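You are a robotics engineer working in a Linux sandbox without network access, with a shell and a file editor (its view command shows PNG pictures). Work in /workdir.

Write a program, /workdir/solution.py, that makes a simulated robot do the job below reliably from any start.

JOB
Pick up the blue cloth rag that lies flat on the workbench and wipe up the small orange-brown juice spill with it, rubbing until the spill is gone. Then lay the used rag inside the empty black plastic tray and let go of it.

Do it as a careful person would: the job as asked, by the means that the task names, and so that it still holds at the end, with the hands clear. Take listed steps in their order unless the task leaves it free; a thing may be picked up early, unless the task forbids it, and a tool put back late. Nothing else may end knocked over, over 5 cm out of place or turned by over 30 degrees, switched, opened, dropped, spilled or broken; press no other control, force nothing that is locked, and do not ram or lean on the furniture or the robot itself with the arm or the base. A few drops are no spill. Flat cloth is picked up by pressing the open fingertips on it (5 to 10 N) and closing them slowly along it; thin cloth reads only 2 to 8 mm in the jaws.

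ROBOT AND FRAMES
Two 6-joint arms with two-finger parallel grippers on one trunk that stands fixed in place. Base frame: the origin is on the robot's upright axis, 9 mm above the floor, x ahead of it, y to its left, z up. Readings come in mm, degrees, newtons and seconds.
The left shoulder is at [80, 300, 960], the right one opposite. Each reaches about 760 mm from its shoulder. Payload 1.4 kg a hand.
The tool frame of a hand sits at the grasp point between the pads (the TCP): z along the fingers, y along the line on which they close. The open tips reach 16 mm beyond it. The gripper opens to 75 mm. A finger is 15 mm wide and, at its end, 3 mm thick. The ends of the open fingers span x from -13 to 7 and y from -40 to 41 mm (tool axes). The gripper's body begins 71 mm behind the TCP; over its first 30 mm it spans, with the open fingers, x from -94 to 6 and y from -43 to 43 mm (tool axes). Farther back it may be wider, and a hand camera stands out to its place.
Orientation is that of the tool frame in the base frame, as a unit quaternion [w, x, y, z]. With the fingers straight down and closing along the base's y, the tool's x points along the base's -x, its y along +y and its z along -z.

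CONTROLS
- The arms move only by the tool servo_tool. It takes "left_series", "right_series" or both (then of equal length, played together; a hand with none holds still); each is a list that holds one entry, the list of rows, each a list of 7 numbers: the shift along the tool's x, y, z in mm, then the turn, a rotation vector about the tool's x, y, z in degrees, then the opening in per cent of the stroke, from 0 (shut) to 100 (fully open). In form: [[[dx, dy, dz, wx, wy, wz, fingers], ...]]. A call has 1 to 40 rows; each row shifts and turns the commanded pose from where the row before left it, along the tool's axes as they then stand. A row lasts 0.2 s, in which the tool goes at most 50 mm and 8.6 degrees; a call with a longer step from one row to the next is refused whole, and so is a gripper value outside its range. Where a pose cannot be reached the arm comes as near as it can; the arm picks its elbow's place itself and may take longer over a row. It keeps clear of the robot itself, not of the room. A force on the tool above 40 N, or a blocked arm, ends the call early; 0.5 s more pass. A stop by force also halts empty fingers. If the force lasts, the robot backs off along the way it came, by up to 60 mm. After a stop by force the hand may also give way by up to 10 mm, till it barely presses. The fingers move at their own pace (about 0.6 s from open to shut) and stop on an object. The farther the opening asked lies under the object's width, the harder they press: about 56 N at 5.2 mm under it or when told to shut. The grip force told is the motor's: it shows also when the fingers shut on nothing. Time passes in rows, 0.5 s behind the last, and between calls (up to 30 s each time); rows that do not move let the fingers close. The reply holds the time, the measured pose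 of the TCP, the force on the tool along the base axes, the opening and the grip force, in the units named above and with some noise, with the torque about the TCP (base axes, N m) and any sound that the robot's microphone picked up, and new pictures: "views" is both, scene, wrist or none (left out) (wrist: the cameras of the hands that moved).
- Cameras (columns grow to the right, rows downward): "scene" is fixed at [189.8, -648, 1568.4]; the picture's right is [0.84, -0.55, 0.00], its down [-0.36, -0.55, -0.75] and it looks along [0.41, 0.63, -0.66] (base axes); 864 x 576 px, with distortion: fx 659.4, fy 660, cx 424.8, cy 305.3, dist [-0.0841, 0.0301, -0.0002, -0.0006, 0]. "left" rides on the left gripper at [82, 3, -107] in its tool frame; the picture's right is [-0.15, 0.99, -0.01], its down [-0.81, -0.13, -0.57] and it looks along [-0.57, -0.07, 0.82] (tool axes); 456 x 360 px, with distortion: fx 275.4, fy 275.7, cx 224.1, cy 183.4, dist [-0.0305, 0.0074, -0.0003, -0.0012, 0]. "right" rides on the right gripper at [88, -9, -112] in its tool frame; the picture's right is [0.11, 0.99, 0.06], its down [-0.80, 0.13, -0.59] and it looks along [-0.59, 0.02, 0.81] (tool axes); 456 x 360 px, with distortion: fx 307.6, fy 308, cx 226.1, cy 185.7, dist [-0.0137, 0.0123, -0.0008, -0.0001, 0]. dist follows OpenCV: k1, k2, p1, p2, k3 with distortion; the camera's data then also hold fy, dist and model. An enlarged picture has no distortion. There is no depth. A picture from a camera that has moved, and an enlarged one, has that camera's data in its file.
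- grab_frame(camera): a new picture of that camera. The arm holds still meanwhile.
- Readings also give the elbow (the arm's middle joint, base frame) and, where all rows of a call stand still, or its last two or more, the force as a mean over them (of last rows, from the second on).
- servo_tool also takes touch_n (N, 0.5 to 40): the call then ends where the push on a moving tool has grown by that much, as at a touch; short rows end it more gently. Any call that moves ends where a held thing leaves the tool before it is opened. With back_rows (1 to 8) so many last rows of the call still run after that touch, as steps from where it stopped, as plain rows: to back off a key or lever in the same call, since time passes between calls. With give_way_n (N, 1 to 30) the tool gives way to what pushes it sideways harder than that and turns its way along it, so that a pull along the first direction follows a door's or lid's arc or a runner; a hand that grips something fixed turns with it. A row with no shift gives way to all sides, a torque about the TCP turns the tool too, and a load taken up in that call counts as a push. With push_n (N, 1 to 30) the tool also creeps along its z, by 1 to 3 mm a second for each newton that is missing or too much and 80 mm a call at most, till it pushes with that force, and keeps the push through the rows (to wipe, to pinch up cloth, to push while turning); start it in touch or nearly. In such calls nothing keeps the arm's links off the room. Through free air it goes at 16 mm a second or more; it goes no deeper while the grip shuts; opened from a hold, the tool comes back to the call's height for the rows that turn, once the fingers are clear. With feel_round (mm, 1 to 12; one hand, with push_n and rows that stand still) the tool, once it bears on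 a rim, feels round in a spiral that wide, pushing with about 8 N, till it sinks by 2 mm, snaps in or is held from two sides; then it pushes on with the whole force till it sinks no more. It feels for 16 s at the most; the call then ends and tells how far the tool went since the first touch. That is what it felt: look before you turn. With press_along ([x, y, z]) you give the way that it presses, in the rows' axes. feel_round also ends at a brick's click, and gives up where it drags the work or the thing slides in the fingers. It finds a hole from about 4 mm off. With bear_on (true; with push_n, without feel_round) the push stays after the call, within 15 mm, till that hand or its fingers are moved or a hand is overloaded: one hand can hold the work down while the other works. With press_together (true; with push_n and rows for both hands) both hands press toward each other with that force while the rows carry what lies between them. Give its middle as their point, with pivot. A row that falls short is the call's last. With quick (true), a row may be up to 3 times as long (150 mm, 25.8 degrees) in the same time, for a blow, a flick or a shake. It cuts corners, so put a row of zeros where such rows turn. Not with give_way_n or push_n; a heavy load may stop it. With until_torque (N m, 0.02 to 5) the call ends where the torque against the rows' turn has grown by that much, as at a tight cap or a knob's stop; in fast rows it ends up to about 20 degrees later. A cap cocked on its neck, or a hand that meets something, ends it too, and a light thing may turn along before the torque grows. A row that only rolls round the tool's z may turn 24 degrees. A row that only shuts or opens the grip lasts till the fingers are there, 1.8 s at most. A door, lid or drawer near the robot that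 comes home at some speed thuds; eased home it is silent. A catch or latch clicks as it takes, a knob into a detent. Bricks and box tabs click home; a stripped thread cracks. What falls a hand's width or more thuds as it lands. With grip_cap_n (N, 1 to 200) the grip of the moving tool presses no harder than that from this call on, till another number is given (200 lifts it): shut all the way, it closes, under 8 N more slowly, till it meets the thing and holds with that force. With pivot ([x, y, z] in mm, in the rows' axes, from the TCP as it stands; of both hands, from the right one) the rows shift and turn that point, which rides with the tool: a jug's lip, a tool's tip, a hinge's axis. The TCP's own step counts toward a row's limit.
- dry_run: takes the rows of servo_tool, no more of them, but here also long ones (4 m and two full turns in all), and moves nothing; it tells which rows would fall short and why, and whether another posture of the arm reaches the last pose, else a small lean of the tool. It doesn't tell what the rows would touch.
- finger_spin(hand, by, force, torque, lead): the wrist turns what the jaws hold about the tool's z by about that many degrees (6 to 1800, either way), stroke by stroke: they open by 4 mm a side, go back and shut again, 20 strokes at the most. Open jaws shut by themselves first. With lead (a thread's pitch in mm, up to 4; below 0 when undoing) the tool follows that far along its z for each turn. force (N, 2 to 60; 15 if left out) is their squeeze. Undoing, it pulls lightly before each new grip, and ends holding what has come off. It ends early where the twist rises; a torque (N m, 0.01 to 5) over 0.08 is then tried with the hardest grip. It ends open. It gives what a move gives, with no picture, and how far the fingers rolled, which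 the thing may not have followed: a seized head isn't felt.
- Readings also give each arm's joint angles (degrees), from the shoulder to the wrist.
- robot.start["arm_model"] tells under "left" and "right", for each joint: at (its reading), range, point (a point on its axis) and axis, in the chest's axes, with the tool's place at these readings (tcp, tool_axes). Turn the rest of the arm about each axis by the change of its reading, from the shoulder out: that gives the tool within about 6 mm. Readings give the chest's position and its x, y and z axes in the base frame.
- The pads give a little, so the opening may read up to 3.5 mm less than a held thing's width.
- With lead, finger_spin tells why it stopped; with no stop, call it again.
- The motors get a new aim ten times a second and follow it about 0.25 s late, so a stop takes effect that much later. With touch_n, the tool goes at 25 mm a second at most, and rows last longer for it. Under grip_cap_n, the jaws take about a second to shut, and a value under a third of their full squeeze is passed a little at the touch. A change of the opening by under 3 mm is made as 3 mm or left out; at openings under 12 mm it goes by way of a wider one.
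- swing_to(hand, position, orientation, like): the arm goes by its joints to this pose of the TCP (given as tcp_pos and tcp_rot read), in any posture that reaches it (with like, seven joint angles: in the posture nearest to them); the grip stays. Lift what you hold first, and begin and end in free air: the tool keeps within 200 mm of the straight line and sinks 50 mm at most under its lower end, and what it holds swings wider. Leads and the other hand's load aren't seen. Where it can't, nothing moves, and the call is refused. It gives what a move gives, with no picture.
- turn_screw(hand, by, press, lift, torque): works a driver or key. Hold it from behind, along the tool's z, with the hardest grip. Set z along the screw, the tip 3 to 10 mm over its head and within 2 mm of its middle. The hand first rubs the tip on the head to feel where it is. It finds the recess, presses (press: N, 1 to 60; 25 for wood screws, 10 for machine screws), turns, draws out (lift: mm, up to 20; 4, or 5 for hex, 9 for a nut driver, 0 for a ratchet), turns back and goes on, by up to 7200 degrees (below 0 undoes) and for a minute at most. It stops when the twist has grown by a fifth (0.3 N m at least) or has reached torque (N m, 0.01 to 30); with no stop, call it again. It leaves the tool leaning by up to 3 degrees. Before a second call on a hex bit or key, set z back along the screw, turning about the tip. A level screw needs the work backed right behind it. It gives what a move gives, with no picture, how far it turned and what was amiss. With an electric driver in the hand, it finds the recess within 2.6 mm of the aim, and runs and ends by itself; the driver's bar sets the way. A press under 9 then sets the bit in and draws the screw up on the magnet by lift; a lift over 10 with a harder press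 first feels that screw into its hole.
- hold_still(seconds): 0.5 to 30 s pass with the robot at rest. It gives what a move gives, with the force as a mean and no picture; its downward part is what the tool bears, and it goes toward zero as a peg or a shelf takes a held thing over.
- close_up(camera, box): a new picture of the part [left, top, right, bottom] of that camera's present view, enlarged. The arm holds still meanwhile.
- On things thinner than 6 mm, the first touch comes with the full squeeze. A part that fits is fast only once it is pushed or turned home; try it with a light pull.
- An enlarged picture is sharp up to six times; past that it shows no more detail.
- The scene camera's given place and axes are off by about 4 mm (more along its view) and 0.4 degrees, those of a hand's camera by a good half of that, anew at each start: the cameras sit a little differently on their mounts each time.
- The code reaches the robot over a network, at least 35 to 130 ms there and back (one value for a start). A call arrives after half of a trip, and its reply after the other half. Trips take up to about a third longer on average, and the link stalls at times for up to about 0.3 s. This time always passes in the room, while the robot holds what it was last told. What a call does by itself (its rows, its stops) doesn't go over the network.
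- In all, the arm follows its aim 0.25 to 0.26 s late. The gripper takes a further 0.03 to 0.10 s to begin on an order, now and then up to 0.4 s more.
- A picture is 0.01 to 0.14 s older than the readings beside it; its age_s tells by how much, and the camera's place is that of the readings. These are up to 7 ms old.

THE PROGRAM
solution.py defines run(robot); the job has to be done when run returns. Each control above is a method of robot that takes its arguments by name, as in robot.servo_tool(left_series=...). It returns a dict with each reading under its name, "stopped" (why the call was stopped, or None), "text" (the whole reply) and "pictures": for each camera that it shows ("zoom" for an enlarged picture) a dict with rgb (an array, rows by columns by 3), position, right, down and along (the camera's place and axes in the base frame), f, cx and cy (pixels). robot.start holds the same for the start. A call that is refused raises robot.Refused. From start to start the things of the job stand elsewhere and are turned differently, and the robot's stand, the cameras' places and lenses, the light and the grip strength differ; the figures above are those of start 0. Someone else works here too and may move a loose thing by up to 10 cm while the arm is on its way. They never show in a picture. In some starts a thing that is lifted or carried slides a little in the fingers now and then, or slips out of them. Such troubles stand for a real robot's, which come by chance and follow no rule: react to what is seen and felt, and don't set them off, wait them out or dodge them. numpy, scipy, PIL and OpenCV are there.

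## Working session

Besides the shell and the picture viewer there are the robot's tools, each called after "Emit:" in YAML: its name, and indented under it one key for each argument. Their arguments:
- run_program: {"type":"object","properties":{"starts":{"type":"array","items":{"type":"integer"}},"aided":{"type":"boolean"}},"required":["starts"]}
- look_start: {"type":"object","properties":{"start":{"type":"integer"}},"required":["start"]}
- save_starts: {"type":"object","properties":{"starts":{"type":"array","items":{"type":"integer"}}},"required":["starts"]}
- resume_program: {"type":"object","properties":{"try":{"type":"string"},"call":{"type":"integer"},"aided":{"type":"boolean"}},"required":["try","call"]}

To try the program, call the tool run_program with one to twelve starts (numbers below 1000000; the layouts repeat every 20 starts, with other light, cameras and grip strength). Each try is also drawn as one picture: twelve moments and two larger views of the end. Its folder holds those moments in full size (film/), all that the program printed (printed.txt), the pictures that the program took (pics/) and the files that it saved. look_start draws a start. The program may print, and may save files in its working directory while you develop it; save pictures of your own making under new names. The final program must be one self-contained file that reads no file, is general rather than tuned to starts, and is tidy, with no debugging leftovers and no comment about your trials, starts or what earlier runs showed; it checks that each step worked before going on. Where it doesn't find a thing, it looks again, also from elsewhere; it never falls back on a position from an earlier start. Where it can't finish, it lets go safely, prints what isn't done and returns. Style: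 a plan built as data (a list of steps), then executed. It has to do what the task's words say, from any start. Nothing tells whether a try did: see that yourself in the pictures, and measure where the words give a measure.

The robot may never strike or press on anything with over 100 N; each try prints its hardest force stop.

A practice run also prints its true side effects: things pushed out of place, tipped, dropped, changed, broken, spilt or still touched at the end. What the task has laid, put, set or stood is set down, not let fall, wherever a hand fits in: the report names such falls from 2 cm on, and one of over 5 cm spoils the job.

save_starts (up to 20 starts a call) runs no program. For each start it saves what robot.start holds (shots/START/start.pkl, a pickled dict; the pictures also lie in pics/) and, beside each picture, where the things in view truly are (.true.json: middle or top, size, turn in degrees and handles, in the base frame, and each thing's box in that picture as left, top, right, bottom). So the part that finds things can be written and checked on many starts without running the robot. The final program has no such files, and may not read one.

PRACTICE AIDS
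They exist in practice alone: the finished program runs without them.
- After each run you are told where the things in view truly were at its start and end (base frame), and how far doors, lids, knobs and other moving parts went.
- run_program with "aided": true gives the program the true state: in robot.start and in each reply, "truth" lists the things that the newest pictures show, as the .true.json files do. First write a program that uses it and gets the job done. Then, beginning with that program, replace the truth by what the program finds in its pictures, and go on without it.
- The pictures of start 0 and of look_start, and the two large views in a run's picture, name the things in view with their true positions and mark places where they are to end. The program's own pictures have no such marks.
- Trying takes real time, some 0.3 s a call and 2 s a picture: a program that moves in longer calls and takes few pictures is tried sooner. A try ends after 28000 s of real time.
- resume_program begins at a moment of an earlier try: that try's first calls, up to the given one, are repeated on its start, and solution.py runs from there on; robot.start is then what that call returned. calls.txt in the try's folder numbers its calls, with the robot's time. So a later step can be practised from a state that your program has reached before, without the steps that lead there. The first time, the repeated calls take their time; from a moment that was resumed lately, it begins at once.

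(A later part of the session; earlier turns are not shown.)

View /workdir/dev/m.png

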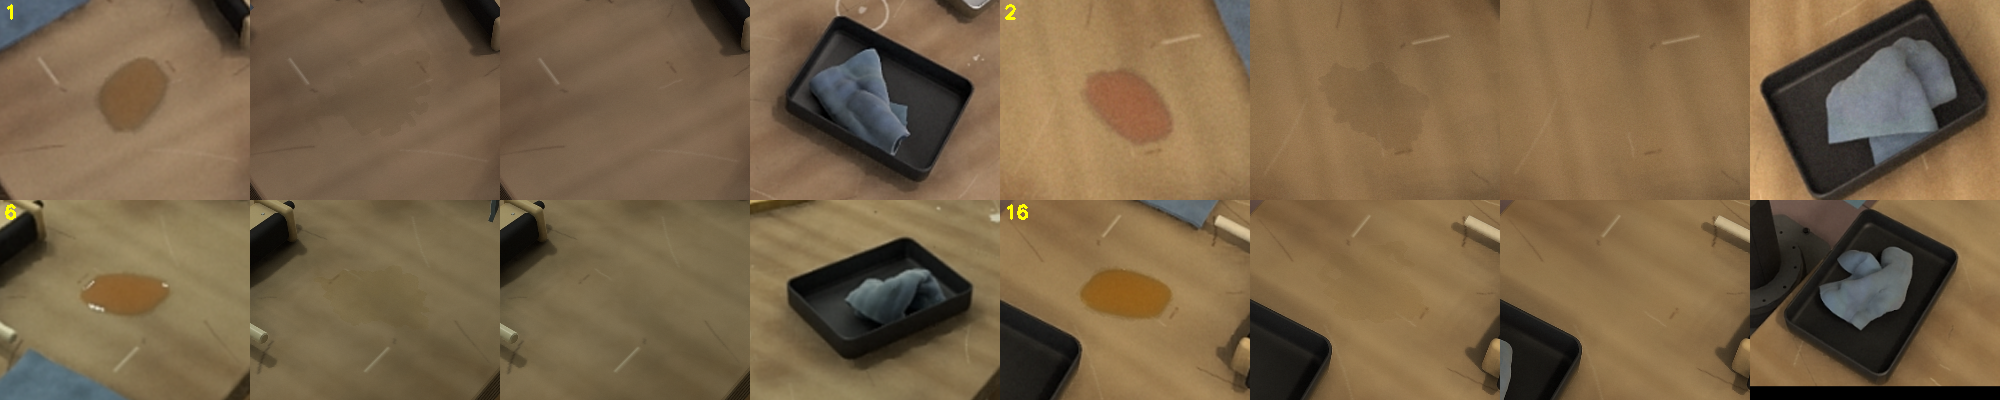

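Emit:
run_program:
  starts: [0,3,4,9,11,18,19,26,38,39,52,56]

```text
start 0: the program ran to its end; ended at 105 s after 50 calls; force stops 0; side effects: none; picture: runs/014_start0/film.png
truly, at the start (base frame, mm): shop rag middle [609.0, 203.0, 874.0], its own corners [[535.0, 105.0, 874.0], [673.0, 102.0, 874.0], [679.0, 298.0, 874.0], [541.0, 301.0, 876.0]], 100% lying open; primer tray middle [705.0, -299.0, 889.0], turned -170.0 degrees
truly, at the end (base frame, mm): shop rag middle [691.0, -291.0, 892.0], its own corners [[757.0, -262.0, 878.0], [640.0, -309.0, 895.0], [671.0, -311.0, 896.0], [777.0, -276.0, 878.0]], 39% lying open; primer tray middle [705.0, -299.0, 889.0], turned -170.0 degrees
truly, parts that move: glue gun switch turns from -25 (shut) to 25 (open) degrees: -25 at the start, -25 to -25 on the way, -25 at the end; glue gun trigger slides from 0 (shut) to 12 (open) mm: -0 at the start, -0 to -0 on the way, -0 at the end
=4.3 gf=55.7 j4=38
#30 t=67.7 l open_fingers<let_go<set_down<take_rag n=1 aim=[ 554.2 -101.   884. ] 32/80 off=[ 2.8 -6.2  8.6] lean=35 F=[0.8, -0.3, -0.3] gap=33.2 gf=0.0 j4=38
#31 t=69.8 l let_go<set_down<take_rag n=7 aim=[540.4 -88.3 997. ] 38/80 off=[ -0.1  -0.5 -10.6] lean=37 F=[-7.6, 7.7, -5.6] gap=33.3 gf=0.0 j4=38
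#32 t=74.1 l travel<swing<rest n=19 aim=[360. 300. 985.] 1/0 off=[ 2.4 -1.9 -2.4] lean=1 F=[6.4, -0.8, 1.5] gap=33.3 gf=0.1 j4=83
#33 t=None grab_frame scene 
RAG (array([539.7, -94.4]), np.float64(13112.0), np.float64(15.431111111111111))
#34 t=78.9 r travel<swing<pinch n=19 aim=[540.1 -94.5 962. ] 24/0 off=[ 0.6 -0.6  3.4] lean=25 F=[-11.1, -6.0, -3.9] gap=75.0 gf=0.0 j4=40
#35 t=80.0 r pinch<take_rag<pass_rag_to_tray_side n=3 aim=[540.1 -94.5 912.8] 18/0 off=[-0.1  0.9  4.5] lean=19 F=[-12.0, -5.6, -3.4] gap=75.0 gf=0.1 j4=38
#36 t=None grab_frame scene 
#37 t=82.4 r bear_down<pinch<take_rag n=7 aim=[ 525.4 -100.8  852.8] 11/0 off=[ 8.1  4.  26.7] lean=14 F=[-3.4, -1.0, 5.2] gap=74.9 gf=0.1 j4=40
#38 t=83.3 r bear_down<pinch<take_rag n=2 aim=[ 525.4 -100.8  839.5] 11/0 off=[ 8.3  4.1 39.2] lean=15 F=[3.7, 1.9, 12.5] gap=74.9 gf=0.0 j4=42
#39 t=None grab_frame scene 
#40 t=88.9 r shut_fingers<pinch<take_rag<pass_rag_to_tray_side n=13 aim=[ 525.4 -100.8  839.5] 11/0 off=[13.9 10.2 40.1] lean=17 F=[-7.0, -2.5, 7.6] gap=12.3 gf=55.4 j4=41
#42 t=92.0 r travel<rise<pinch n=7 aim=[ 539.2  -90.6 1012. ] 30/0 off=[ 2.3 -3.9 -9.3] lean=29 F=[-7.8, -3.2, -5.4] gap=12.2 gf=54.9 j4=40
#43 t=94.4 r travel<lay_rag_in_tray n=9 aim=[ 674.4 -302.4 1032. ] 50/-15 off=[-0.8  5.6  1.2] lean=49 F=[-2.2, 0.6, -1.6] gap=12.1 gf=54.4 j4=38
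#44 t=None grab_frame scene 
#45 t=97.5 r lay_rag_in_tray n=10 aim=[ 684.4 -302.5  894. ] 38/-15 off=[0.4 4.6 4.2] lean=38 F=[-16.2, 0.0, -3.6] gap=12.1 gf=54.3 j4=39
#46 t=98.4 r open_fingers<let_go<lay_rag_in_tray n=1 aim=[ 684.4 -302.5  894. ] 38/-15 off=[1.6 2.2 4.7] lean=39 F=[-7.8, 0.1, -0.3] gap=34.1 gf=0.6 j4=38
#47 t=100.4 r let_go<lay_rag_in_tray n=7 aim=[ 662.9 -302.7  997. ] 43/-15 off=[ 2.4  2.  -6.9] lean=43 F=[-5.4, -1.0, -3.2] gap=34.1 gf=0.1 j4=37
#48 t=104.7 r travel<swing<rest n=18 aim=[ 210.  -559.8  985. ] 1/0 off=[ 2.6 -3.2 -0.9] lean=1 F=[4.9, -6.8, 2.6] gap=34.1 gf=0.0 j4=82
#49 t=None grab_frame scene 
RAG (array([ 688.1, -295.8]), np.float64(11704.0), np.float64(16.995555555555555))
#50 t=None close_up scene [345, 256, 539, 387]
REMAINS None
Done: the spill is wiped up and the rag lies in the tray.

start 3: the program ran to its end; ended at 100 s after 49 calls; force stops 0; side effects: none; picture: runs/014_start3/film.png
truly, at the start (base frame, mm): shop rag middle [640.0, 201.0, 881.0], its own corners [[567.0, 102.0, 881.0], [705.0, 100.0, 881.0], [709.0, 296.0, 882.0], [571.0, 299.0, 883.0]], 100% lying open; primer tray middle [630.0, -245.0, 896.0], turned -156.0 degrees
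truly, at the end (base frame, mm): shop rag middle [653.0, -244.0, 899.0], its own corners [[604.0, -181.0, 885.0], [600.0, -318.0, 885.0], [608.0, -273.0, 889.0], [659.0, -157.0, 886.0]], 52% lying open; primer tray middle [630.0, -245.0, 896.0], turned -156.0 degrees
truly, parts that move: glue gun switch turns from -25 (shut) to 25 (open) degrees: -25 at the start, -25 to -25 on the way, -25 at the end; glue gun trigger slides from 0 (shut) to 12 (open) mm: -0 at the start, -0 to -0 on the way, -0 at the end
[ 1.4 -0.8  8.9] lean=42 F=[-1.6, 1.1, -0.1] gap=34.3 gf=0.0 j4=39
#29 t=62.0 l let_go<set_down<take_rag n=7 aim=[ 584.8  -70.4 1018.9] 46/80 off=[  2.3  -1.3 -12.2] lean=45 F=[-4.6, 3.0, -4.1] gap=34.3 gf=0.1 j4=38
#30 t=66.5 l travel<swing<rest n=19 aim=[360. 300. 985.] 1/0 off=[ 2.5 -0.6 -2.3] lean=1 F=[6.2, -0.6, 1.7] gap=34.3 gf=0.0 j4=83
#31 t=None grab_frame scene 
RAG (array([595.8, -68.6]), np.float64(11176.0), np.float64(17.58222222222222))
#32 t=69.5 r travel<swing<pinch n=10 aim=[598.5 -68.5 983.9] 38/0 off=[-2.8 -1.3  3.1] lean=38 F=[-11.0, -4.6, -4.8] gap=74.9 gf=0.0 j4=38
#33 t=70.8 r pinch<take_rag<pass_rag_to_tray_side n=3 aim=[598.5 -68.5 936.2] 34/0 off=[-1.  -0.2  7.4] lean=35 F=[1.2, -1.1, 0.2] gap=74.9 gf=0.0 j4=40
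#34 t=None grab_frame scene 
#35 t=73.2 r bear_down<pinch<take_rag n=7 aim=[583.8 -74.8 876.2] 26/0 off=[ 2.6  2.  10.5] lean=28 F=[-11.5, -5.1, -1.7] gap=74.9 gf=0.1 j4=42
#36 t=74.5 r bear_down<pinch<take_rag n=3 aim=[583.8 -74.8 851.2] 26/0 off=[11.3  6.5 29.6] lean=30 F=[6.0, 1.6, 7.7] gap=74.9 gf=0.1 j4=46
#37 t=75.5 r bear_down<pinch<take_rag n=2 aim=[583.8 -74.8 840.8] 26/0 off=[16.2  8.8 38.8] lean=32 F=[0.9, 0.1, 8.3] gap=74.9 gf=0.1 j4=48
#38 t=None grab_frame scene 
#39 t=85.7 r shut_fingers<pinch<take_rag<pass_rag_to_tray_side n=13 aim=[583.8 -74.8 840.8] 26/0 off=[19.4 14.2 38.9] lean=33 F=[2.1, 1.5, 8.1] gap=7.4 gf=18.7 j4=49
#41 t=88.9 r travel<rise<pinch n=8 aim=[ 603.2  -60.3 1033.9] 46/0 off=[ -0.7  -1.1 -15. ] lean=44 F=[-7.0, -3.5, -5.1] gap=5.9 gf=40.6 j4=41
#42 t=91.0 r travel<lay_rag_in_tray n=7 aim=[ 615.3 -257.3 1053.9] 42/-15 off=[-1.7  3.2  4.2] lean=42 F=[-9.3, -1.0, -5.5] gap=5.5 gf=39.0 j4=38
#43 t=None grab_frame scene 
#44 t=94.0 r lay_rag_in_tray n=10 aim=[ 625.3 -256.5  915.9] 28/-15 off=[-1.5  2.1  6.9] lean=29 F=[0.0, -0.1, 1.2] gap=5.5 gf=39.6 j4=41
#45 t=95.1 r open_fingers<let_go<lay_rag_in_tray n=1 aim=[ 625.3 -256.5  915.9] 28/-15 off=[-1.1  2.4  6.7] lean=29 F=[0.5, 0.7, 1.0] gap=33.5 gf=0.0 j4=41
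#46 t=97.1 r let_go<lay_rag_in_tray n=7 aim=[ 609.  -258.1 1018.9] 36/-15 off=[ 0.8  2.  -6.7] lean=35 F=[-9.3, -1.4, -5.5] gap=33.5 gf=0.0 j4=38
#47 t=99.3 r travel<swing<rest n=8 aim=[ 360. -300.  985.] 1/0 off=[ 2.3  0.3 -0.7] lean=1 F=[7.0, 0.2, 3.0] gap=33.5 gf=0.0 j4=83
#48 t=None grab_frame scene 
RAG (array([ 652.7, -249.2]), np.float64(13176.0), np.float64(15.36))
#49 t=None close_up scene [453, 286, 659, 454]
REMAINS None
Done: the spill is wiped up and the rag lies in the tray.

start 4: the program ran to its end; ended at 106 s after 49 calls; force stops 0; side effects: none; picture: runs/014_start4/film.png
truly, at the start (base frame, mm): shop rag middle [622.0, 168.0, 886.0], its own corners [[553.0, 66.0, 886.0], [691.0, 70.0, 886.0], [687.0, 266.0, 886.0], [549.0, 262.0, 888.0]], 100% lying open; primer tray middle [661.0, -352.0, 900.0], turned 124.0 degrees
truly, at the end (base frame, mm): shop rag middle [644.0, -369.0, 899.0], its own corners [[708.0, -384.0, 909.0], [608.0, -292.0, 912.0], [619.0, -333.0, 890.0], [733.0, -401.0, 890.0]], 47% lying open; primer tray middle [661.0, -352.0, 900.0], turned 124.0 degrees
truly, parts that move: glue gun switch turns from -25 (shut) to 25 (open) degrees: -25 at the start, -25 to -25 on the way, -25 at the end; glue gun trigger slides from 0 (shut) to 12 (open) mm: -0 at the start, -0 to -0 on the way, -0 at the end
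38 F=[-4.4, 2.8, -0.2] gap=4.1 gf=51.6 j4=39
#29 t=59.9 l open_fingers<let_go<set_down<take_rag n=1 aim=[586.5 -84.7 894.2] 37/80 off=[ 1.2 -2.7  9.8] lean=38 F=[-0.2, -0.7, 0.5] gap=34.3 gf=0.0 j4=39
#30 t=61.8 l let_go<set_down<take_rag n=7 aim=[ 570.3  -71.3 1007.2] 42/80 off=[-1.  -0.2 -3.9] lean=42 F=[8.9, -7.3, 2.7] gap=34.3 gf=0.1 j4=40
#31 t=66.2 l travel<swing<rest n=19 aim=[360. 300. 985.] 1/0 off=[ 3.   0.6 -2. ] lean=1 F=[-0.4, -0.4, -0.6] gap=34.3 gf=0.1 j4=83
#32 t=None grab_frame scene 
RAG (array([ 608.9, -133.6]), np.float64(16152.0), np.float64(12.053333333333335))
#33 t=68.9 r travel<swing<pinch n=9 aim=[ 609.5 -132.3  972.2] 35/0 off=[-4.6 -2.6  2.2] lean=35 F=[-10.8, -2.7, -3.9] gap=75.1 gf=0.1 j4=41
#34 t=70.1 r pinch<take_rag<pass_rag_to_tray_side n=3 aim=[ 609.5 -132.3  920.6] 30/0 off=[ 0.4 -1.   6. ] lean=31 F=[1.5, 1.3, 1.2] gap=75.1 gf=0.1 j4=40
#35 t=None grab_frame scene 
#36 t=72.7 r bear_down<pinch<take_rag n=7 aim=[ 594.2 -136.9  860.6] 22/0 off=[ 8.4  2.  29.7] lean=26 F=[4.9, 1.4, 7.3] gap=74.8 gf=0.1 j4=40
#37 t=73.6 r bear_down<pinch<take_rag n=2 aim=[ 594.2 -136.9  850.3] 22/0 off=[ 9.1  2.2 38.4] lean=27 F=[-1.5, -1.5, 9.2] gap=74.8 gf=0.0 j4=42
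#38 t=None grab_frame scene 
#39 t=91.7 r shut_fingers<pinch<take_rag<pass_rag_to_tray_side n=13 aim=[ 594.2 -136.9  850.3] 22/0 off=[13.1 12.4 38.1] lean=28 F=[0.4, 0.1, 7.6] gap=8.8 gf=22.0 j4=41
#41 t=94.7 r travel<rise<pinch n=7 aim=[ 607.4 -124.5 1022.2] 41/0 off=[-0.5  0.3 -8.3] lean=40 F=[11.6, 4.2, 4.1] gap=7.5 gf=42.3 j4=38
#42 t=97.3 r travel<lay_rag_in_tray n=10 aim=[ 636.5 -366.8 1042.2] 42/45 off=[-2.4  3.7  2.7] lean=43 F=[-9.8, 1.1, -5.9] gap=7.5 gf=42.1 j4=42
#43 t=None grab_frame scene 
#44 t=100.3 r lay_rag_in_tray n=10 aim=[ 646.4 -367.9  904.2] 29/45 off=[2.9 3.5 5.6] lean=30 F=[-14.5, 2.5, -2.7] gap=7.5 gf=41.8 j4=39
#45 t=101.2 r open_fingers<let_go<lay_rag_in_tray n=1 aim=[ 646.4 -367.9  904.2] 29/45 off=[2.9 3.7 5.7] lean=30 F=[-4.6, 1.8, -0.8] gap=33.3 gf=0.1 j4=39
#46 t=103.2 r let_go<lay_rag_in_tray n=7 aim=[ 629.7 -365.2 1007.2] 36/45 off=[ 0.7  1.4 -7.7] lean=35 F=[1.4, -0.4, -0.9] gap=33.3 gf=0.1 j4=37
#47 t=105.9 r travel<swing<rest n=10 aim=[ 360. -300.  985.] 1/0 off=[ 1.8 -2.  -2.6] lean=1 F=[8.3, -1.4, 3.3] gap=33.3 gf=0.0 j4=83
#48 t=None grab_frame scene 
RAG (array([ 638.3, -407.4]), np.float64(16416.0), np.float64(11.76))
#49 t=None close_up scene [217, 335, 456, 502]
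REMAINS None
Done: the spill is wiped up and the rag lies in the tray.

start 9: the program ran to its end; ended at 242 s after 169 calls; force stops 0; side effects: bench rag is still touched; picture: runs/014_start9/film.png
truly, at the start (base frame, mm): shop rag middle [621.0, 195.0, 874.0], its own corners [[552.0, 93.0, 874.0], [690.0, 97.0, 874.0], [686.0, 293.0, 875.0], [549.0, 290.0, 876.0]], 100% lying open; primer tray middle [575.0, -285.0, 889.0], turned -112.0 degrees
truly, at the end (base frame, mm): shop rag middle [409.0, -304.0, 1011.0], its own corners [[366.0, -272.0, 931.0], [371.0, -321.0, 956.0], [461.0, -328.0, 1024.0], [456.0, -293.0, 963.0]], 20% lying open; primer tray middle [626.0, -287.0, 889.0], turned -118.0 degrees
truly, parts that move: glue gun switch turns from -25 (shut) to 25 (open) degrees: -25 at the start, -25 to -25 on the way, -25 at the end; glue gun trigger slides from 0 (shut) to 12 (open) mm: -0 at the start, -0 to -0 on the way, -0 at the end
985.] 1/0 off=[ 2.7  0.5 -6.5] lean=2 F=[7.1, 0.6, 3.1] gap=35.5 gf=18.3 j4=85
Setback while trying to get the rag into the hand on the tray's side: the right hand cannot reach [ 844. -273.  885.]
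#150 t=None grab_frame scene 
RAG None
#151 t=None grab_frame scene 
RAG None
#152 t=222.4 l travel<swing<hand_views n=6 aim=[ 530.   300.  1107.1] 36/0 off=[ 1.1 -3.2 -2.3] lean=36 F=[7.2, 0.6, 4.8] gap=34.2 gf=0.1 j4=39
#153 t=None grab_frame left 
RAG None
#154 t=224.6 l travel<swing<hand_views n=7 aim=[ 475.    79.3 1107.1] 36/0 off=[-0.8 -0.9 -0.7] lean=36 F=[-0.8, 0.9, -0.3] gap=34.2 gf=0.1 j4=41
#155 t=None grab_frame left 
RAG None
#156 t=227.0 l travel<swing<rest n=8 aim=[360. 300. 985.] 1/0 off=[ 2.5 -2.  -1.2] lean=1 F=[4.8, -0.3, 3.1] gap=34.2 gf=0.1 j4=83
#157 t=228.9 r travel<swing<hand_views n=6 aim=[ 530.  -300.  1107.1] 36/0 off=[-5.   1.1 -3.4] lean=36 F=[-8.7, -0.5, -7.8] gap=35.5 gf=17.5 j4=44
#158 t=None grab_frame right 
RAG (array([ 861.4, -272.4]), np.float64(6444.0), np.float64(20.0))
#159 t=230.9 r travel<swing<rest n=6 aim=[ 360. -300.  985.] 1/0 off=[ 2.5 -1.  -7.3] lean=2 F=[6.0, 0.9, 2.4] gap=35.5 gf=17.7 j4=85
Setback while trying to get the rag into the hand on the tray's side: the right hand cannot reach [ 841. -273.  885.]
#160 t=None grab_frame scene 
RAG None
#161 t=None grab_frame scene 
RAG None
#162 t=233.5 l travel<swing<hand_views n=6 aim=[ 530.   300.  1107.1] 36/0 off=[-0.3 -3.7 -4.3] lean=36 F=[-1.3, 0.4, -0.4] gap=34.2 gf=0.1 j4=41
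#163 t=None grab_frame left 
RAG None
#164 t=235.7 l travel<swing<hand_views n=7 aim=[ 475.    79.3 1107.1] 36/0 off=[ 1.7 -2.9  0.8] lean=37 F=[-3.3, 1.6, -2.9] gap=34.2 gf=0.1 j4=39
#165 t=None grab_frame left 
RAG None
#166 t=238.1 l travel<swing<rest n=8 aim=[360. 300. 985.] 1/0 off=[ 5.   0.1 -2.7] lean=1 F=[0.8, -0.2, 1.1] gap=34.2 gf=0.1 j4=83
#167 t=239.9 r travel<swing<hand_views n=6 aim=[ 530.  -300.  1107.1] 36/0 off=[-5.6 -0.9 -3.5] lean=36 F=[3.7, 0.4, 3.1] gap=35.5 gf=17.4 j4=44
#168 t=None grab_frame right 
RAG (array([ 860.1, -275.9]), np.float64(6376.0), np.float64(20.0))
#169 t=241.9 r travel<swing<rest n=6 aim=[ 360. -300.  985.] 1/0 off=[ 2.1 -0.  -7.1] lean=2 F=[7.1, -0.3, 2.4] gap=35.5 gf=17.5 j4=85
Setback while trying to get the rag into the hand on the tray's side: the right hand cannot reach [ 840. -277.  885.]
Not done: get the rag into the hand on the tray's side; lay the rag in the tray and let go; end with the spill gone, the rag in the tray and the hands clear

start 11: the program ran to its end; ended at 105 s after 50 calls; force stops 0; side effects: none; picture: runs/014_start11/film.png
truly, at the start (base frame, mm): shop rag middle [580.0, 293.0, 879.0], its own corners [[526.0, 183.0, 879.0], [662.0, 205.0, 879.0], [632.0, 399.0, 879.0], [496.0, 377.0, 881.0]], 100% lying open; primer tray middle [745.0, -199.0, 893.0], turned 1.0 degrees; glue gun switch middle [787.0, 226.0, 929.0], turned to -25.0 degrees (shut -25.0, open 25.0); hot glue gun middle [795.0, 163.0, 898.0], turned 7.0 degrees; glue gun cord middle [805.0, 208.0, 920.0]; glue gun plug middle [810.0, 377.0, 926.0], turned 7.0 degrees; glue gun trigger middle [823.0, 183.0, 898.0], slid to -0.0 (shut 0.0, open 12.0)
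truly, at the end (base frame, mm): shop rag middle [737.0, -192.0, 895.0], its own corners [[796.0, -142.0, 883.0], [675.0, -192.0, 912.0], [698.0, -192.0, 904.0], [818.0, -192.0, 883.0]], 40% lying open; primer tray middle [745.0, -199.0, 893.0], turned 1.0 degrees; glue gun switch middle [787.0, 226.0, 929.0], turned to -25.0 degrees (shut -25.0, open 25.0)
truly, parts that move: glue gun switch turns from -25 (shut) to 25 (open) degrees: -25 at the start, -25 to -25 on the way, -25 at the end; glue gun trigger slides from 0 (shut) to 12 (open) mm: -0 at the start, -0 to -0 on the way, -0 at the end
.2] lean=32 F=[-6.8, 6.1, -0.8] gap=33.2 gf=0.0 j4=40
#31 t=73.4 l let_go<set_down<take_rag n=7 aim=[ 580.1  -17.8 1000.9] 38/80 off=[ -0.2  -2.7 -10. ] lean=37 F=[10.6, -7.7, 4.3] gap=33.2 gf=0.0 j4=39
#32 t=77.6 l travel<swing<rest n=18 aim=[360. 300. 985.] 1/0 off=[ 3.5 -2.1 -2.3] lean=1 F=[4.7, -0.7, 1.6] gap=33.2 gf=0.1 j4=83
#33 t=None grab_frame scene 
RAG (array([567.9, -30.4]), np.float64(16352.0), np.float64(11.831111111111111))
#34 t=80.7 r travel<swing<pinch n=10 aim=[566.1 -31.9 965.9] 34/0 off=[-0.9 -0.3  0.4] lean=34 F=[-11.4, -6.8, -4.0] gap=75.0 gf=0.1 j4=39
#35 t=82.0 r pinch<take_rag<pass_rag_to_tray_side n=3 aim=[566.1 -31.9 914.1] 29/0 off=[ 1.7 -0.   7. ] lean=30 F=[3.7, 1.2, 1.6] gap=75.0 gf=0.1 j4=38
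#36 t=None grab_frame scene 
#37 t=84.5 r bear_down<pinch<take_rag n=7 aim=[552.  -39.3 854.1] 22/0 off=[10.4  5.1 36.2] lean=27 F=[1.1, 0.3, 7.1] gap=75.0 gf=0.1 j4=40
#38 t=None grab_frame scene 
#39 t=88.3 r shut_fingers<pinch<take_rag<pass_rag_to_tray_side n=13 aim=[552.  -39.3 854.1] 22/0 off=[15.2  3.  36.2] lean=27 F=[-10.0, -5.8, 5.1] gap=8.9 gf=55.9 j4=40
#41 t=91.4 r travel<rise<pinch n=7 aim=[ 567.1  -35.9 1015.9] 40/0 off=[ -1.1   1.  -11.7] lean=38 F=[-8.1, -4.5, -6.1] gap=8.9 gf=56.1 j4=38
#42 t=93.8 r travel<lay_rag_in_tray n=8 aim=[ 721.3 -194.3 1035.9] 60/15 off=[-2.9  1.9  4.1] lean=60 F=[-15.2, -1.9, -5.2] gap=8.4 gf=55.8 j4=37
#43 t=None grab_frame scene 
#44 t=96.9 r lay_rag_in_tray n=10 aim=[ 731.2 -192.7  897.9] 50/15 off=[ 4.   1.9 21.6] lean=53 F=[-5.0, -0.5, 2.1] gap=8.4 gf=55.9 j4=37
#45 t=98.7 r open_fingers<let_go<lay_rag_in_tray n=1 aim=[ 731.2 -192.7  897.9] 50/15 off=[ 5.1  4.1 25.2] lean=53 F=[-4.0, -0.9, -0.9] gap=33.4 gf=0.0 j4=37
       ['right hand out of reach, approached as far as the arm can: row 1 (row 1: the arm is stretched; short by 0.0 mm and 4.0 degrees)']
#46 t=100.8 r let_go<lay_rag_in_tray n=6 aim=[ 708.6 -193.4 1000.9] 54/12 off=[ -3.5  -0.4 -34.3] lean=54 F=[14.9, 2.8, 2.0] gap=33.4 gf=0.2 j4=51
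#47 t=103.6 r travel<swing<rest n=11 aim=[ 360. -300.  985.] 1/0 off=[ -2.2   0.9 -25.5] lean=1 F=[7.2, 1.3, 1.6] gap=33.4 gf=0.0 j4=90
#48 t=104.5 r travel<swing<rest n=1 aim=[ 360. -300.  985.] 1/0 off=[-3.2  0.4 -0. ] lean=1 F=[-3.4, 1.6, -2.5] gap=33.4 gf=0.0 j4=84
#49 t=None grab_frame scene 
RAG (array([ 724.7, -182.7]), np.float64(16004.0), np.float64(12.217777777777776))
#50 t=None close_up scene [409, 318, 571, 411]
REMAINS None
Done: the spill is wiped up and the rag lies in the tray.

start 18: the program ran to its end; ended at 105 s after 51 calls; force stops 0; side effects: none; picture: runs/014_start18/film.png
truly, at the start (base frame, mm): shop rag middle [587.0, 231.0, 883.0], its own corners [[518.0, 129.0, 883.0], [656.0, 132.0, 883.0], [653.0, 328.0, 883.0], [515.0, 326.0, 885.0]], 100% lying open; primer tray middle [565.0, -150.0, 897.0], turned 160.0 degrees; glue gun switch middle [783.0, 135.0, 933.0], turned to -25.0 degrees (shut -25.0, open 25.0); hot glue gun middle [781.0, 71.0, 902.0], turned -1.0 degrees; glue gun cord middle [798.0, 114.0, 924.0]
truly, at the end (base frame, mm): shop rag middle [547.0, -138.0, 903.0], its own corners [[611.0, -148.0, 886.0], [488.0, -102.0, 887.0], [526.0, -142.0, 887.0], [630.0, -126.0, 887.0]], 36% lying open; primer tray middle [565.0, -150.0, 897.0], turned 160.0 degrees
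truly, parts that move: glue gun switch turns from -25 (shut) to 25 (open) degrees: -25 at the start, -25 to -25 on the way, -25 at the end
n=31 F=[0.1, -0.9, 2.5] gap=4.4 gf=49.3 j4=69
#31 t=71.7 l open_fingers<let_go<set_down<take_rag n=1 aim=[563.   28.2 891.3] 30/80 off=[ 1.2 -1.8  7.5] lean=31 F=[-2.9, 1.2, 0.7] gap=33.4 gf=0.1 j4=69
#32 t=73.7 l let_go<set_down<take_rag n=7 aim=[ 548.3   37.6 1004.3] 30/80 off=[-0.7  0.5 -3.1] lean=30 F=[-4.8, 3.4, -4.4] gap=33.4 gf=0.1 j4=50
#33 t=78.2 l travel<swing<rest n=19 aim=[360. 300. 985.] 1/0 off=[ 2.2 -1.1 -2.2] lean=1 F=[4.3, -0.6, 2.1] gap=33.4 gf=0.0 j4=83
#34 t=None grab_frame scene 
RAG (array([557.2,  40.3]), np.float64(11056.0), np.float64(17.715555555555554))
#35 t=81.8 r travel<swing<pinch n=13 aim=[558.1  42.7 969.3] 41/0 off=[ 0.1 -2.1  3.1] lean=41 F=[-10.1, -8.1, -4.7] gap=75.0 gf=0.0 j4=40
#36 t=83.0 r pinch<take_rag<pass_rag_to_tray_side n=3 aim=[558.1  42.7 921.7] 36/0 off=[ 0.9 -0.7  6.9] lean=37 F=[4.5, 2.5, 2.5] gap=75.0 gf=0.1 j4=40
#37 t=None grab_frame scene 
#38 t=85.4 r bear_down<pinch<take_rag n=7 aim=[544.9  33.6 861.7] 29/0 off=[ 9.2  5.3 31.5] lean=33 F=[-4.1, -3.3, 4.9] gap=75.0 gf=0.1 j4=39
#39 t=86.2 r bear_down<pinch<take_rag n=1 aim=[544.9  33.6 853.2] 29/0 off=[12.   7.8 39.6] lean=34 F=[5.9, 3.9, 9.5] gap=75.0 gf=0.1 j4=41
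#40 t=None grab_frame scene 
#41 t=91.1 r shut_fingers<pinch<take_rag<pass_rag_to_tray_side n=13 aim=[544.9  33.6 853.2] 29/0 off=[12.6 13.  38.8] lean=35 F=[1.7, 1.4, 7.8] gap=9.9 gf=57.4 j4=40
#43 t=94.2 r travel<rise<pinch n=7 aim=[ 557.5   46.7 1019.3] 46/0 off=[ -1.2   1.5 -15.3] lean=45 F=[-3.5, -3.2, -5.3] gap=9.9 gf=56.7 j4=39
#44 t=96.4 r travel<lay_rag_in_tray n=8 aim=[ 549.  -147.3 1039.3] 31/30 off=[-0.1  3.4 -8.5] lean=30 F=[-2.2, -0.2, -3.0] gap=9.4 gf=54.9 j4=40
#45 t=None grab_frame scene 
#46 t=99.5 r lay_rag_in_tray n=10 aim=[ 558.6 -144.3  901.3] 16/30 off=[1.6 5.1 7.3] lean=18 F=[-11.6, -3.5, -2.7] gap=9.4 gf=54.9 j4=39
#47 t=100.5 r open_fingers<let_go<lay_rag_in_tray n=1 aim=[ 558.6 -144.3  901.3] 16/30 off=[-0.5  5.2  4.8] lean=17 F=[-7.7, -1.6, -0.9] gap=33.6 gf=0.1 j4=39
#48 t=102.4 r let_go<lay_rag_in_tray n=6 aim=[ 549.  -146.9 1004.3] 26/30 off=[-0.9  0.9 -7.5] lean=25 F=[7.0, 1.1, 2.0] gap=33.6 gf=0.1 j4=40
#49 t=104.4 r travel<swing<rest n=7 aim=[ 360. -300.  985.] 1/0 off=[ 2.2  0.6 -2. ] lean=1 F=[5.8, 0.7, 2.1] gap=33.6 gf=0.1 j4=83
#50 t=None grab_frame scene 
RAG (array([ 542.9, -138.1]), np.float64(13260.0), np.float64(15.26666666666667))
#51 t=None close_up scene [234, 394, 495, 576]
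REMAINS None
Done: the spill is wiped up and the rag lies in the tray.

start 19: the program ran to its end; ended at 272 s after 159 calls; force stops 0; side effects: bench rag on the floor; picture: runs/014_start19/film.png
truly, at the start (base frame, mm): shop rag middle [604.0, 149.0, 879.0], its own corners [[526.0, 54.0, 878.0], [664.0, 45.0, 878.0], [678.0, 241.0, 879.0], [541.0, 250.0, 880.0]], 100% lying open; primer tray middle [545.0, -303.0, 893.0], turned -159.0 degrees
truly, at the end (base frame, mm): shop rag middle [334.0, -250.0, 3.0], its own corners [[371.0, -163.0, 0.0], [248.0, -202.0, -2.0], [371.0, -242.0, -2.0], [415.0, -324.0, -1.0]], 65% lying open; primer tray middle [545.0, -303.0, 893.0], turned -159.0 degrees
truly, parts that move: glue gun switch turns from -25 (shut) to 25 (open) degrees: -25 at the start, -25 to -25 on the way, -25 at the end; glue gun trigger slides from 0 (shut) to 12 (open) mm: -0 at the start, -0 to -0 on the way, -0 at the end
ff=[3.1 2.9 8.2] lean=6 F=[-0.3, 0.0, 1.5] gap=74.4 gf=0.0 j4=65
#144 t=247.3 r bear_down<pinch<take_rag n=3 aim=[390.1  -5.5 814.8] 5/0 off=[3.6 3.5 9.1] lean=6 F=[1.6, 1.1, 1.9] gap=74.4 gf=0.0 j4=68
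#145 t=248.5 r bear_down<pinch<take_rag n=3 aim=[390.1  -5.5 789.8] 5/0 off=[3.9 3.5 8.6] lean=6 F=[-0.7, -0.7, 3.2] gap=74.4 gf=0.0 j4=71
#146 t=249.7 r bear_down<pinch<take_rag n=3 aim=[390.1  -5.5 764.8] 5/0 off=[ 5.9  3.3 28.7] lean=7 F=[-2.1, 1.0, 11.1] gap=74.4 gf=0.1 j4=72
Setback while trying to get the rag into the hand on the tray's side: the fingers do not meet the bench
#147 t=252.1 r travel<rise<rest n=9 aim=[396.   -2.2 985.8] 14/0 off=[ 1.7 -0.1 -0.3] lean=14 F=[-2.0, -2.4, -2.7] gap=74.4 gf=0.1 j4=45
#148 t=254.7 r travel<swing<rest n=10 aim=[ 360. -300.  985.] 1/0 off=[ 4.9  0.8 -3.6] lean=1 F=[0.8, 0.0, 0.7] gap=74.4 gf=0.0 j4=83
#149 t=None grab_frame scene 
RAG (array([404.8,   5.6]), np.float64(3604.0), np.float64(20.0))
#150 t=258.0 r travel<swing<pinch n=10 aim=[402.    7.1 970.8] 13/0 off=[3.4 0.3 3.5] lean=14 F=[5.3, 4.2, 3.0] gap=74.4 gf=0.1 j4=40
#151 t=259.2 r pinch<take_rag<pass_rag_to_tray_side n=3 aim=[402.    7.1 924.8] 10/0 off=[ 3.1 -0.1  5.6] lean=11 F=[-6.7, -5.0, -3.6] gap=74.4 gf=0.1 j4=50
#152 t=None grab_frame scene 
#153 t=261.7 r bear_down<pinch<take_rag n=7 aim=[390.1  -3.6 864.8] 5/0 off=[2.4 1.2 5.6] lean=6 F=[-6.4, -5.7, -1.8] gap=74.4 gf=0.1 j4=61
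#154 t=262.9 r bear_down<pinch<take_rag n=3 aim=[390.1  -3.6 839.8] 5/0 off=[3.4 2.3 8. ] lean=6 F=[4.2, 3.4, 2.1] gap=74.4 gf=0.1 j4=65
#155 t=264.1 r bear_down<pinch<take_rag n=3 aim=[390.1  -3.6 814.8] 5/0 off=[4.  1.6 8.5] lean=6 F=[-0.5, 0.1, 1.0] gap=74.4 gf=0.1 j4=68
#156 t=265.2 r bear_down<pinch<take_rag n=3 aim=[390.1  -3.6 789.8] 5/0 off=[4.3 2.4 7.8] lean=6 F=[-3.0, -3.1, 1.8] gap=74.4 gf=0.0 j4=71
#157 t=266.4 r bear_down<pinch<take_rag n=3 aim=[390.1  -3.6 764.8] 5/0 off=[ 6.3  1.9 29.5] lean=7 F=[-2.3, 0.6, 9.4] gap=74.4 gf=0.0 j4=72
Setback while trying to get the rag into the hand on the tray's side: the fingers do not meet the bench
#158 t=268.8 r travel<rise<rest n=9 aim=[396.4  -1.7 985.8] 14/0 off=[ 0.2  0.2 -4. ] lean=14 F=[2.4, 4.2, 0.4] gap=74.4 gf=0.1 j4=46
#159 t=271.4 r travel<swing<rest n=10 aim=[ 360. -300.  985.] 1/0 off=[ 5.8 -0.6 -2.3] lean=1 F=[1.1, 1.1, -0.3] gap=74.4 gf=0.0 j4=82
Not done: get the rag into the hand on the tray's side; lay the rag in the tray and let go; end with the spill gone, the rag in the tray and the hands clear

start 26: the program ran to its end; ended at 109 s after 49 calls; force stops 0; side effects: none; picture: runs/014_start26/film.png
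truly, at the start (base frame, mm): shop rag middle [596.0, 285.0, 887.0], its own corners [[538.0, 177.0, 887.0], [675.0, 195.0, 887.0], [650.0, 390.0, 888.0], [514.0, 372.0, 889.0]], 100% lying open; primer tray middle [724.0, -204.0, 902.0], turned 73.0 degrees; glue gun switch middle [801.0, 213.0, 937.0], turned to -25.0 degrees (shut -25.0, open 25.0); hot glue gun middle [807.0, 149.0, 906.0], turned 5.0 degrees; glue gun cord middle [819.0, 194.0, 928.0]; glue gun plug middle [828.0, 363.0, 935.0], turned 5.0 degrees
truly, at the end (base frame, mm): shop rag middle [715.0, -209.0, 907.0], its own corners [[717.0, -153.0, 902.0], [687.0, -280.0, 918.0], [703.0, -256.0, 912.0], [722.0, -130.0, 893.0]], 33% lying open; primer tray middle [724.0, -204.0, 902.0], turned 73.0 degrees
truly, parts that move: glue gun switch turns from -25 (shut) to 25 (open) degrees: -25 at the start, -25 to -25 on the way, -25 at the end; glue gun trigger slides from 0 (shut) to 12 (open) mm: -0 at the start, -0 to -0 on the way, -0 at the end
.5] lean=42 F=[-4.8, 3.7, 0.9] gap=4.5 gf=51.0 j4=40
#29 t=69.7 l open_fingers<let_go<set_down<take_rag n=1 aim=[610.6 -76.5 898.1] 40/80 off=[ 2.2 -1.1 12.7] lean=42 F=[-4.5, 2.8, -1.6] gap=33.5 gf=0.0 j4=40
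#30 t=71.7 l let_go<set_down<take_rag n=7 aim=[ 592.7  -62.6 1011.1] 46/80 off=[ 0.4 -0.5 -2.9] lean=45 F=[4.0, -3.1, 0.6] gap=33.5 gf=0.0 j4=39
#31 t=78.1 l travel<swing<rest n=29 aim=[210.  559.8 985. ] 1/0 off=[ 2.4  3.5 -2.4] lean=1 F=[2.6, 3.8, 1.8] gap=33.5 gf=0.0 j4=83
#32 t=None grab_frame scene 
RAG (array([624.2, -60.6]), np.float64(16320.0), np.float64(11.866666666666667))
#33 t=81.3 r travel<swing<pinch n=11 aim=[624.1 -62.1 976.1] 43/0 off=[-3.2 -4.1  1.5] lean=43 F=[-10.5, -4.2, -3.2] gap=75.0 gf=0.0 j4=41
#34 t=82.5 r pinch<take_rag<pass_rag_to_tray_side n=3 aim=[624.1 -62.1 924.4] 38/0 off=[-0.5 -1.1  5. ] lean=38 F=[-11.6, -4.9, -3.6] gap=75.0 gf=0.2 j4=39
#35 t=None grab_frame scene 
#36 t=84.9 r bear_down<pinch<take_rag n=7 aim=[609.3 -68.3 864.4] 31/0 off=[ 9.7  2.  32.6] lean=35 F=[-1.1, -0.2, 6.2] gap=75.0 gf=0.2 j4=41
#37 t=85.7 r bear_down<pinch<take_rag n=1 aim=[609.3 -68.3 857. ] 31/0 off=[10.9  2.8 39.4] lean=35 F=[4.8, 2.7, 9.5] gap=75.0 gf=0.1 j4=41
#38 t=None grab_frame scene 
#39 t=92.2 r shut_fingers<pinch<take_rag<pass_rag_to_tray_side n=13 aim=[609.3 -68.3 857. ] 31/0 off=[20.2  5.5 39.5] lean=37 F=[-6.7, -3.6, 4.3] gap=8.8 gf=32.3 j4=41
#41 t=95.9 r travel<rise<pinch n=7 aim=[ 629.5  -61.9 1026.1] 50/0 off=[ 0.2 -0.  -8.5] lean=48 F=[4.9, 1.4, 1.1] gap=8.2 gf=39.7 j4=39
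#42 t=99.6 r travel<lay_rag_in_tray n=10 aim=[ 704.1 -205.6 1046.1] 52/-75 off=[-2.8  2.2 -3.8] lean=51 F=[-16.0, -3.0, -5.9] gap=8.0 gf=40.2 j4=39
#43 t=None grab_frame scene 
#44 t=102.7 r lay_rag_in_tray n=10 aim=[ 714.  -204.1  916.1] 41/-75 off=[0.1 1.1 8.8] lean=42 F=[-11.2, -2.6, -1.9] gap=8.0 gf=40.4 j4=40
#45 t=103.7 r open_fingers<let_go<lay_rag_in_tray n=1 aim=[ 714.  -204.1  916.1] 41/-75 off=[0.2 1.2 9.1] lean=42 F=[0.3, 0.6, 0.9] gap=34.0 gf=0.0 j4=40
#46 t=105.5 r let_go<lay_rag_in_tray n=6 aim=[ 691.5 -208.8 1011.1] 45/-75 off=[-0.   1.6 -9.8] lean=44 F=[-9.4, -0.4, -4.2] gap=34.0 gf=0.1 j4=39
#47 t=108.9 r travel<swing<rest n=14 aim=[ 360. -300.  985.] 1/0 off=[ 3.5  1.  -2.8] lean=1 F=[6.5, 0.5, 2.2] gap=34.0 gf=0.2 j4=83
#48 t=None grab_frame scene 
RAG (array([ 724.8, -227.8]), np.float64(7496.0), np.float64(20.0))
#49 t=None close_up scene [291, 285, 463, 400]
REMAINS None
Done: the spill is wiped up and the rag lies in the tray.

start 38: the program ran to its end; ended at 184 s after 83 calls; force stops 0; side effects: none; picture: runs/014_start38/film.png
truly, at the start (base frame, mm): shop rag middle [587.0, 231.0, 883.0], its own corners [[518.0, 129.0, 883.0], [656.0, 132.0, 883.0], [653.0, 328.0, 883.0], [515.0, 326.0, 885.0]], 100% lying open; primer tray middle [565.0, -150.0, 897.0], turned 160.0 degrees; glue gun switch middle [783.0, 135.0, 933.0], turned to -25.0 degrees (shut -25.0, open 25.0); glue gun plug middle [827.0, 281.0, 930.0], turned -1.0 degrees; hot glue gun middle [781.0, 71.0, 902.0], turned -1.0 degrees; glue gun cord middle [798.0, 114.0, 924.0]
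truly, at the end (base frame, mm): shop rag middle [539.0, -158.0, 906.0], its own corners [[529.0, -127.0, 887.0], [574.0, -195.0, 893.0], [556.0, -178.0, 900.0], [520.0, -147.0, 886.0]], 29% lying open; primer tray middle [567.0, -162.0, 897.0], turned 161.0 degrees
truly, parts that move: glue gun switch turns from -25 (shut) to 25 (open) degrees: -25 at the start, -25 to -25 on the way, -25 at the end; glue gun trigger slides from 0 (shut) to 12 (open) mm: -0 at the start, -0 to -0 on the way, -0 at the end
[4.1, 4.1, 2.7] gap=6.0 gf=51.2 j4=57
#63 t=148.8 r open_fingers<let_go<set_down<take_rag n=1 aim=[554.6  36.5 891.3] 30/-80 off=[ 0.9  0.2 11.4] lean=32 F=[-0.6, -0.1, 0.4] gap=34.1 gf=0.0 j4=57
#64 t=150.9 r let_go<set_down<take_rag n=7 aim=[ 540.8   25.7 1004.3] 32/-80 off=[ 0.4 -1.6  4.6] lean=33 F=[5.8, 4.6, 3.7] gap=34.1 gf=0.0 j4=39
#65 t=155.1 r travel<swing<rest n=18 aim=[ 360. -300.  985.] 1/0 off=[ 2.4 -1.6 -1.2] lean=1 F=[4.7, -0.3, 1.6] gap=34.1 gf=0.0 j4=83
#66 t=None grab_frame scene 
RAG (array([555.9,  42.4]), np.float64(12240.0), np.float64(16.4))
#67 t=158.1 l travel<swing<pinch n=10 aim=[556.2  40.9 969.3] 32/0 off=[-4.5  4.5  2.8] lean=32 F=[-13.9, 8.8, -6.3] gap=74.9 gf=0.0 j4=42
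#68 t=159.4 l pinch<take_rag<pass_rag_to_tray_side n=3 aim=[556.2  40.9 920.8] 27/0 off=[-0.9  1.5  7.7] lean=28 F=[5.6, -2.3, 3.0] gap=74.9 gf=0.1 j4=39
#69 t=None grab_frame scene 
#70 t=161.9 l bear_down<pinch<take_rag n=7 aim=[542.   48.3 860.8] 19/0 off=[ 6.1 -3.  24.1] lean=22 F=[-10.8, 5.1, 3.8] gap=74.9 gf=0.1 j4=40
#71 t=163.0 l bear_down<pinch<take_rag n=2 aim=[542.   48.3 844.9] 19/0 off=[ 7.4 -3.8 38.3] lean=23 F=[6.9, -3.5, 11.1] gap=74.9 gf=0.0 j4=42
#72 t=None grab_frame scene 
#73 t=168.6 l shut_fingers<pinch<take_rag<pass_rag_to_tray_side n=13 aim=[542.   48.3 844.9] 19/0 off=[20.1  2.2 38.2] lean=26 F=[1.5, 0.3, 8.4] gap=9.8 gf=57.7 j4=44
#75 t=171.8 l travel<rise<pinch n=8 aim=[ 562.1   50.4 1019.3] 38/0 off=[ -4.1   0.9 -13.6] lean=36 F=[-1.3, -0.2, -3.2] gap=9.6 gf=57.4 j4=41
#76 t=173.9 l travel<lay_rag_in_tray n=7 aim=[ 546.  -155.9 1039.3] 60/-30 off=[-3.6  7.3 -4.5] lean=58 F=[-11.6, 10.7, -6.1] gap=9.4 gf=55.7 j4=42
#77 t=None grab_frame scene 
#78 t=177.0 l lay_rag_in_tray n=10 aim=[ 553.3 -162.7  901.3] 49/-30 off=[-2.8  1.3  7.3] lean=49 F=[-11.8, 11.9, -1.9] gap=9.6 gf=56.5 j4=40
#79 t=178.0 l open_fingers<let_go<lay_rag_in_tray n=1 aim=[ 553.3 -162.7  901.3] 49/-30 off=[-1.8  0.3  8.2] lean=50 F=[1.6, -0.4, 1.6] gap=33.6 gf=0.1 j4=40
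#80 t=180.0 l let_go<lay_rag_in_tray n=7 aim=[ 533.5 -145.2 1004.3] 52/-30 off=[0.  0.8 4.6] lean=52 F=[-8.6, 7.7, -3.9] gap=33.6 gf=0.1 j4=37
#81 t=183.6 l travel<swing<rest n=15 aim=[360. 300. 985.] 1/0 off=[ 1.  -0.7 -1. ] lean=1 F=[0.2, -0.7, -0.4] gap=33.6 gf=0.0 j4=83
#82 t=None grab_frame scene 
RAG (array([ 525.1, -181.3]), np.float64(10276.0), np.float64(18.58222222222222))
#83 t=None close_up scene [252, 319, 430, 456]
REMAINS None
Done: the spill is wiped up and the rag lies in the tray.

start 39: the program ran to its end; ended at 111 s after 49 calls; force stops 0; side effects: none; picture: runs/014_start39/film.png
truly, at the start (base frame, mm): shop rag middle [604.0, 149.0, 879.0], its own corners [[526.0, 54.0, 878.0], [664.0, 45.0, 878.0], [678.0, 241.0, 879.0], [541.0, 250.0, 880.0]], 100% lying open; primer tray middle [545.0, -303.0, 893.0], turned -159.0 degrees
truly, at the end (base frame, mm): shop rag middle [553.0, -297.0, 896.0], its own corners [[591.0, -237.0, 882.0], [522.0, -335.0, 882.0], [569.0, -315.0, 884.0], [543.0, -229.0, 882.0]], 36% lying open; primer tray middle [545.0, -303.0, 893.0], turned -159.0 degrees
truly, parts that move: glue gun switch turns from -25 (shut) to 25 (open) degrees: -25 at the start, -25 to -25 on the way, -25 at the end; glue gun trigger slides from 0 (shut) to 12 (open) mm: -0 at the start, -0 to -0 on the way, -0 at the end
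=[-9.9, 7.8, -2.1] gap=5.8 gf=43.1 j4=41
#29 t=71.0 l open_fingers<let_go<set_down<take_rag n=1 aim=[546.3 -85.  893.3] 30/80 off=[ 4.1 -3.5 18.1] lean=33 F=[-5.3, 5.0, -1.1] gap=33.8 gf=0.1 j4=41
#30 t=73.0 l let_go<set_down<take_rag n=7 aim=[ 533.3  -73.2 1006.3] 36/80 off=[ 1.1 -0.6 -9.7] lean=35 F=[0.0, 1.1, -2.4] gap=33.8 gf=0.0 j4=37
#31 t=77.4 l travel<swing<rest n=19 aim=[360. 300. 985.] 1/0 off=[ 1.8  0.5 -0.8] lean=1 F=[4.6, 1.2, 1.9] gap=33.8 gf=0.1 j4=83
#32 t=None grab_frame scene 
RAG (array([517.5, -82.6]), np.float64(10312.0), np.float64(18.54222222222222))
#33 t=83.6 r travel<swing<pinch n=26 aim=[517.7 -84.  971.3] 22/0 off=[-1.8  0.   2.9] lean=22 F=[-12.5, -6.2, -6.2] gap=75.1 gf=0.1 j4=40
#34 t=84.8 r pinch<take_rag<pass_rag_to_tray_side n=3 aim=[517.7 -84.  924.3] 16/0 off=[-0.5 -0.   5.9] lean=17 F=[1.9, 0.7, 1.9] gap=75.1 gf=0.0 j4=40
#35 t=None grab_frame scene 
#36 t=87.5 r bear_down<pinch<take_rag n=7 aim=[503.3 -90.8 864.3] 8/0 off=[ 6.5  2.3 18.4] lean=11 F=[8.4, 3.7, 6.5] gap=75.1 gf=0.0 j4=40
#37 t=88.7 r bear_down<pinch<take_rag n=3 aim=[503.3 -90.8 842.7] 8/0 off=[ 5.6  4.  37.4] lean=12 F=[6.2, 1.9, 13.4] gap=74.9 gf=0.2 j4=44
#38 t=None grab_frame scene 
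#39 t=94.7 r shut_fingers<pinch<take_rag<pass_rag_to_tray_side n=13 aim=[503.3 -90.8 842.7] 8/0 off=[ 3.4 15.7 37.6] lean=13 F=[-2.9, -0.4, 10.0] gap=11.3 gf=58.0 j4=45
#41 t=98.0 r travel<rise<pinch n=8 aim=[ 506.6  -75.2 1021.3] 28/0 off=[ -0.5   0.4 -11.5] lean=26 F=[-5.1, -4.2, -5.6] gap=10.8 gf=57.1 j4=40
#42 t=100.2 r travel<lay_rag_in_tray n=8 aim=[ 522.6 -307.2 1041.3] 23/-15 off=[-2.3  4.7  3.3] lean=23 F=[2.3, 0.5, 2.0] gap=10.6 gf=56.9 j4=39
#43 t=None grab_frame scene 
#44 t=103.3 r lay_rag_in_tray n=10 aim=[ 532.6 -307.4  903.3] 10/-15 off=[0.7 1.4 5.2] lean=11 F=[-5.9, -0.8, -0.4] gap=10.6 gf=56.4 j4=50
#45 t=104.3 r open_fingers<let_go<lay_rag_in_tray n=1 aim=[ 532.6 -307.4  903.3] 10/-15 off=[0.6 1.5 4.1] lean=11 F=[-6.0, 0.6, -1.0] gap=33.7 gf=0.0 j4=50
#46 t=106.1 r let_go<lay_rag_in_tray n=6 aim=[ 526.5 -307.4 1006.3] 18/-15 off=[ 0.4  0.9 -8.3] lean=17 F=[-8.9, -0.3, -5.6] gap=33.7 gf=0.0 j4=40
#47 t=110.6 r travel<swing<rest n=20 aim=[  60. -600.  985.] 1/0 off=[ 1.3 -2.5 -0.9] lean=1 F=[0.6, -7.2, 3.3] gap=33.7 gf=0.1 j4=83
#48 t=None grab_frame scene 
RAG (array([ 547.4, -299.9]), np.float64(11264.0), np.float64(17.484444444444446))
#49 t=None close_up scene [394, 241, 562, 341]
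REMAINS None
Done: the spill is wiped up and the rag lies in the tray.

start 52: the program ran to its end; ended at 258 s after 172 calls; force stops 0; side effects: bench rag on the floor; picture: runs/014_start52/film.png
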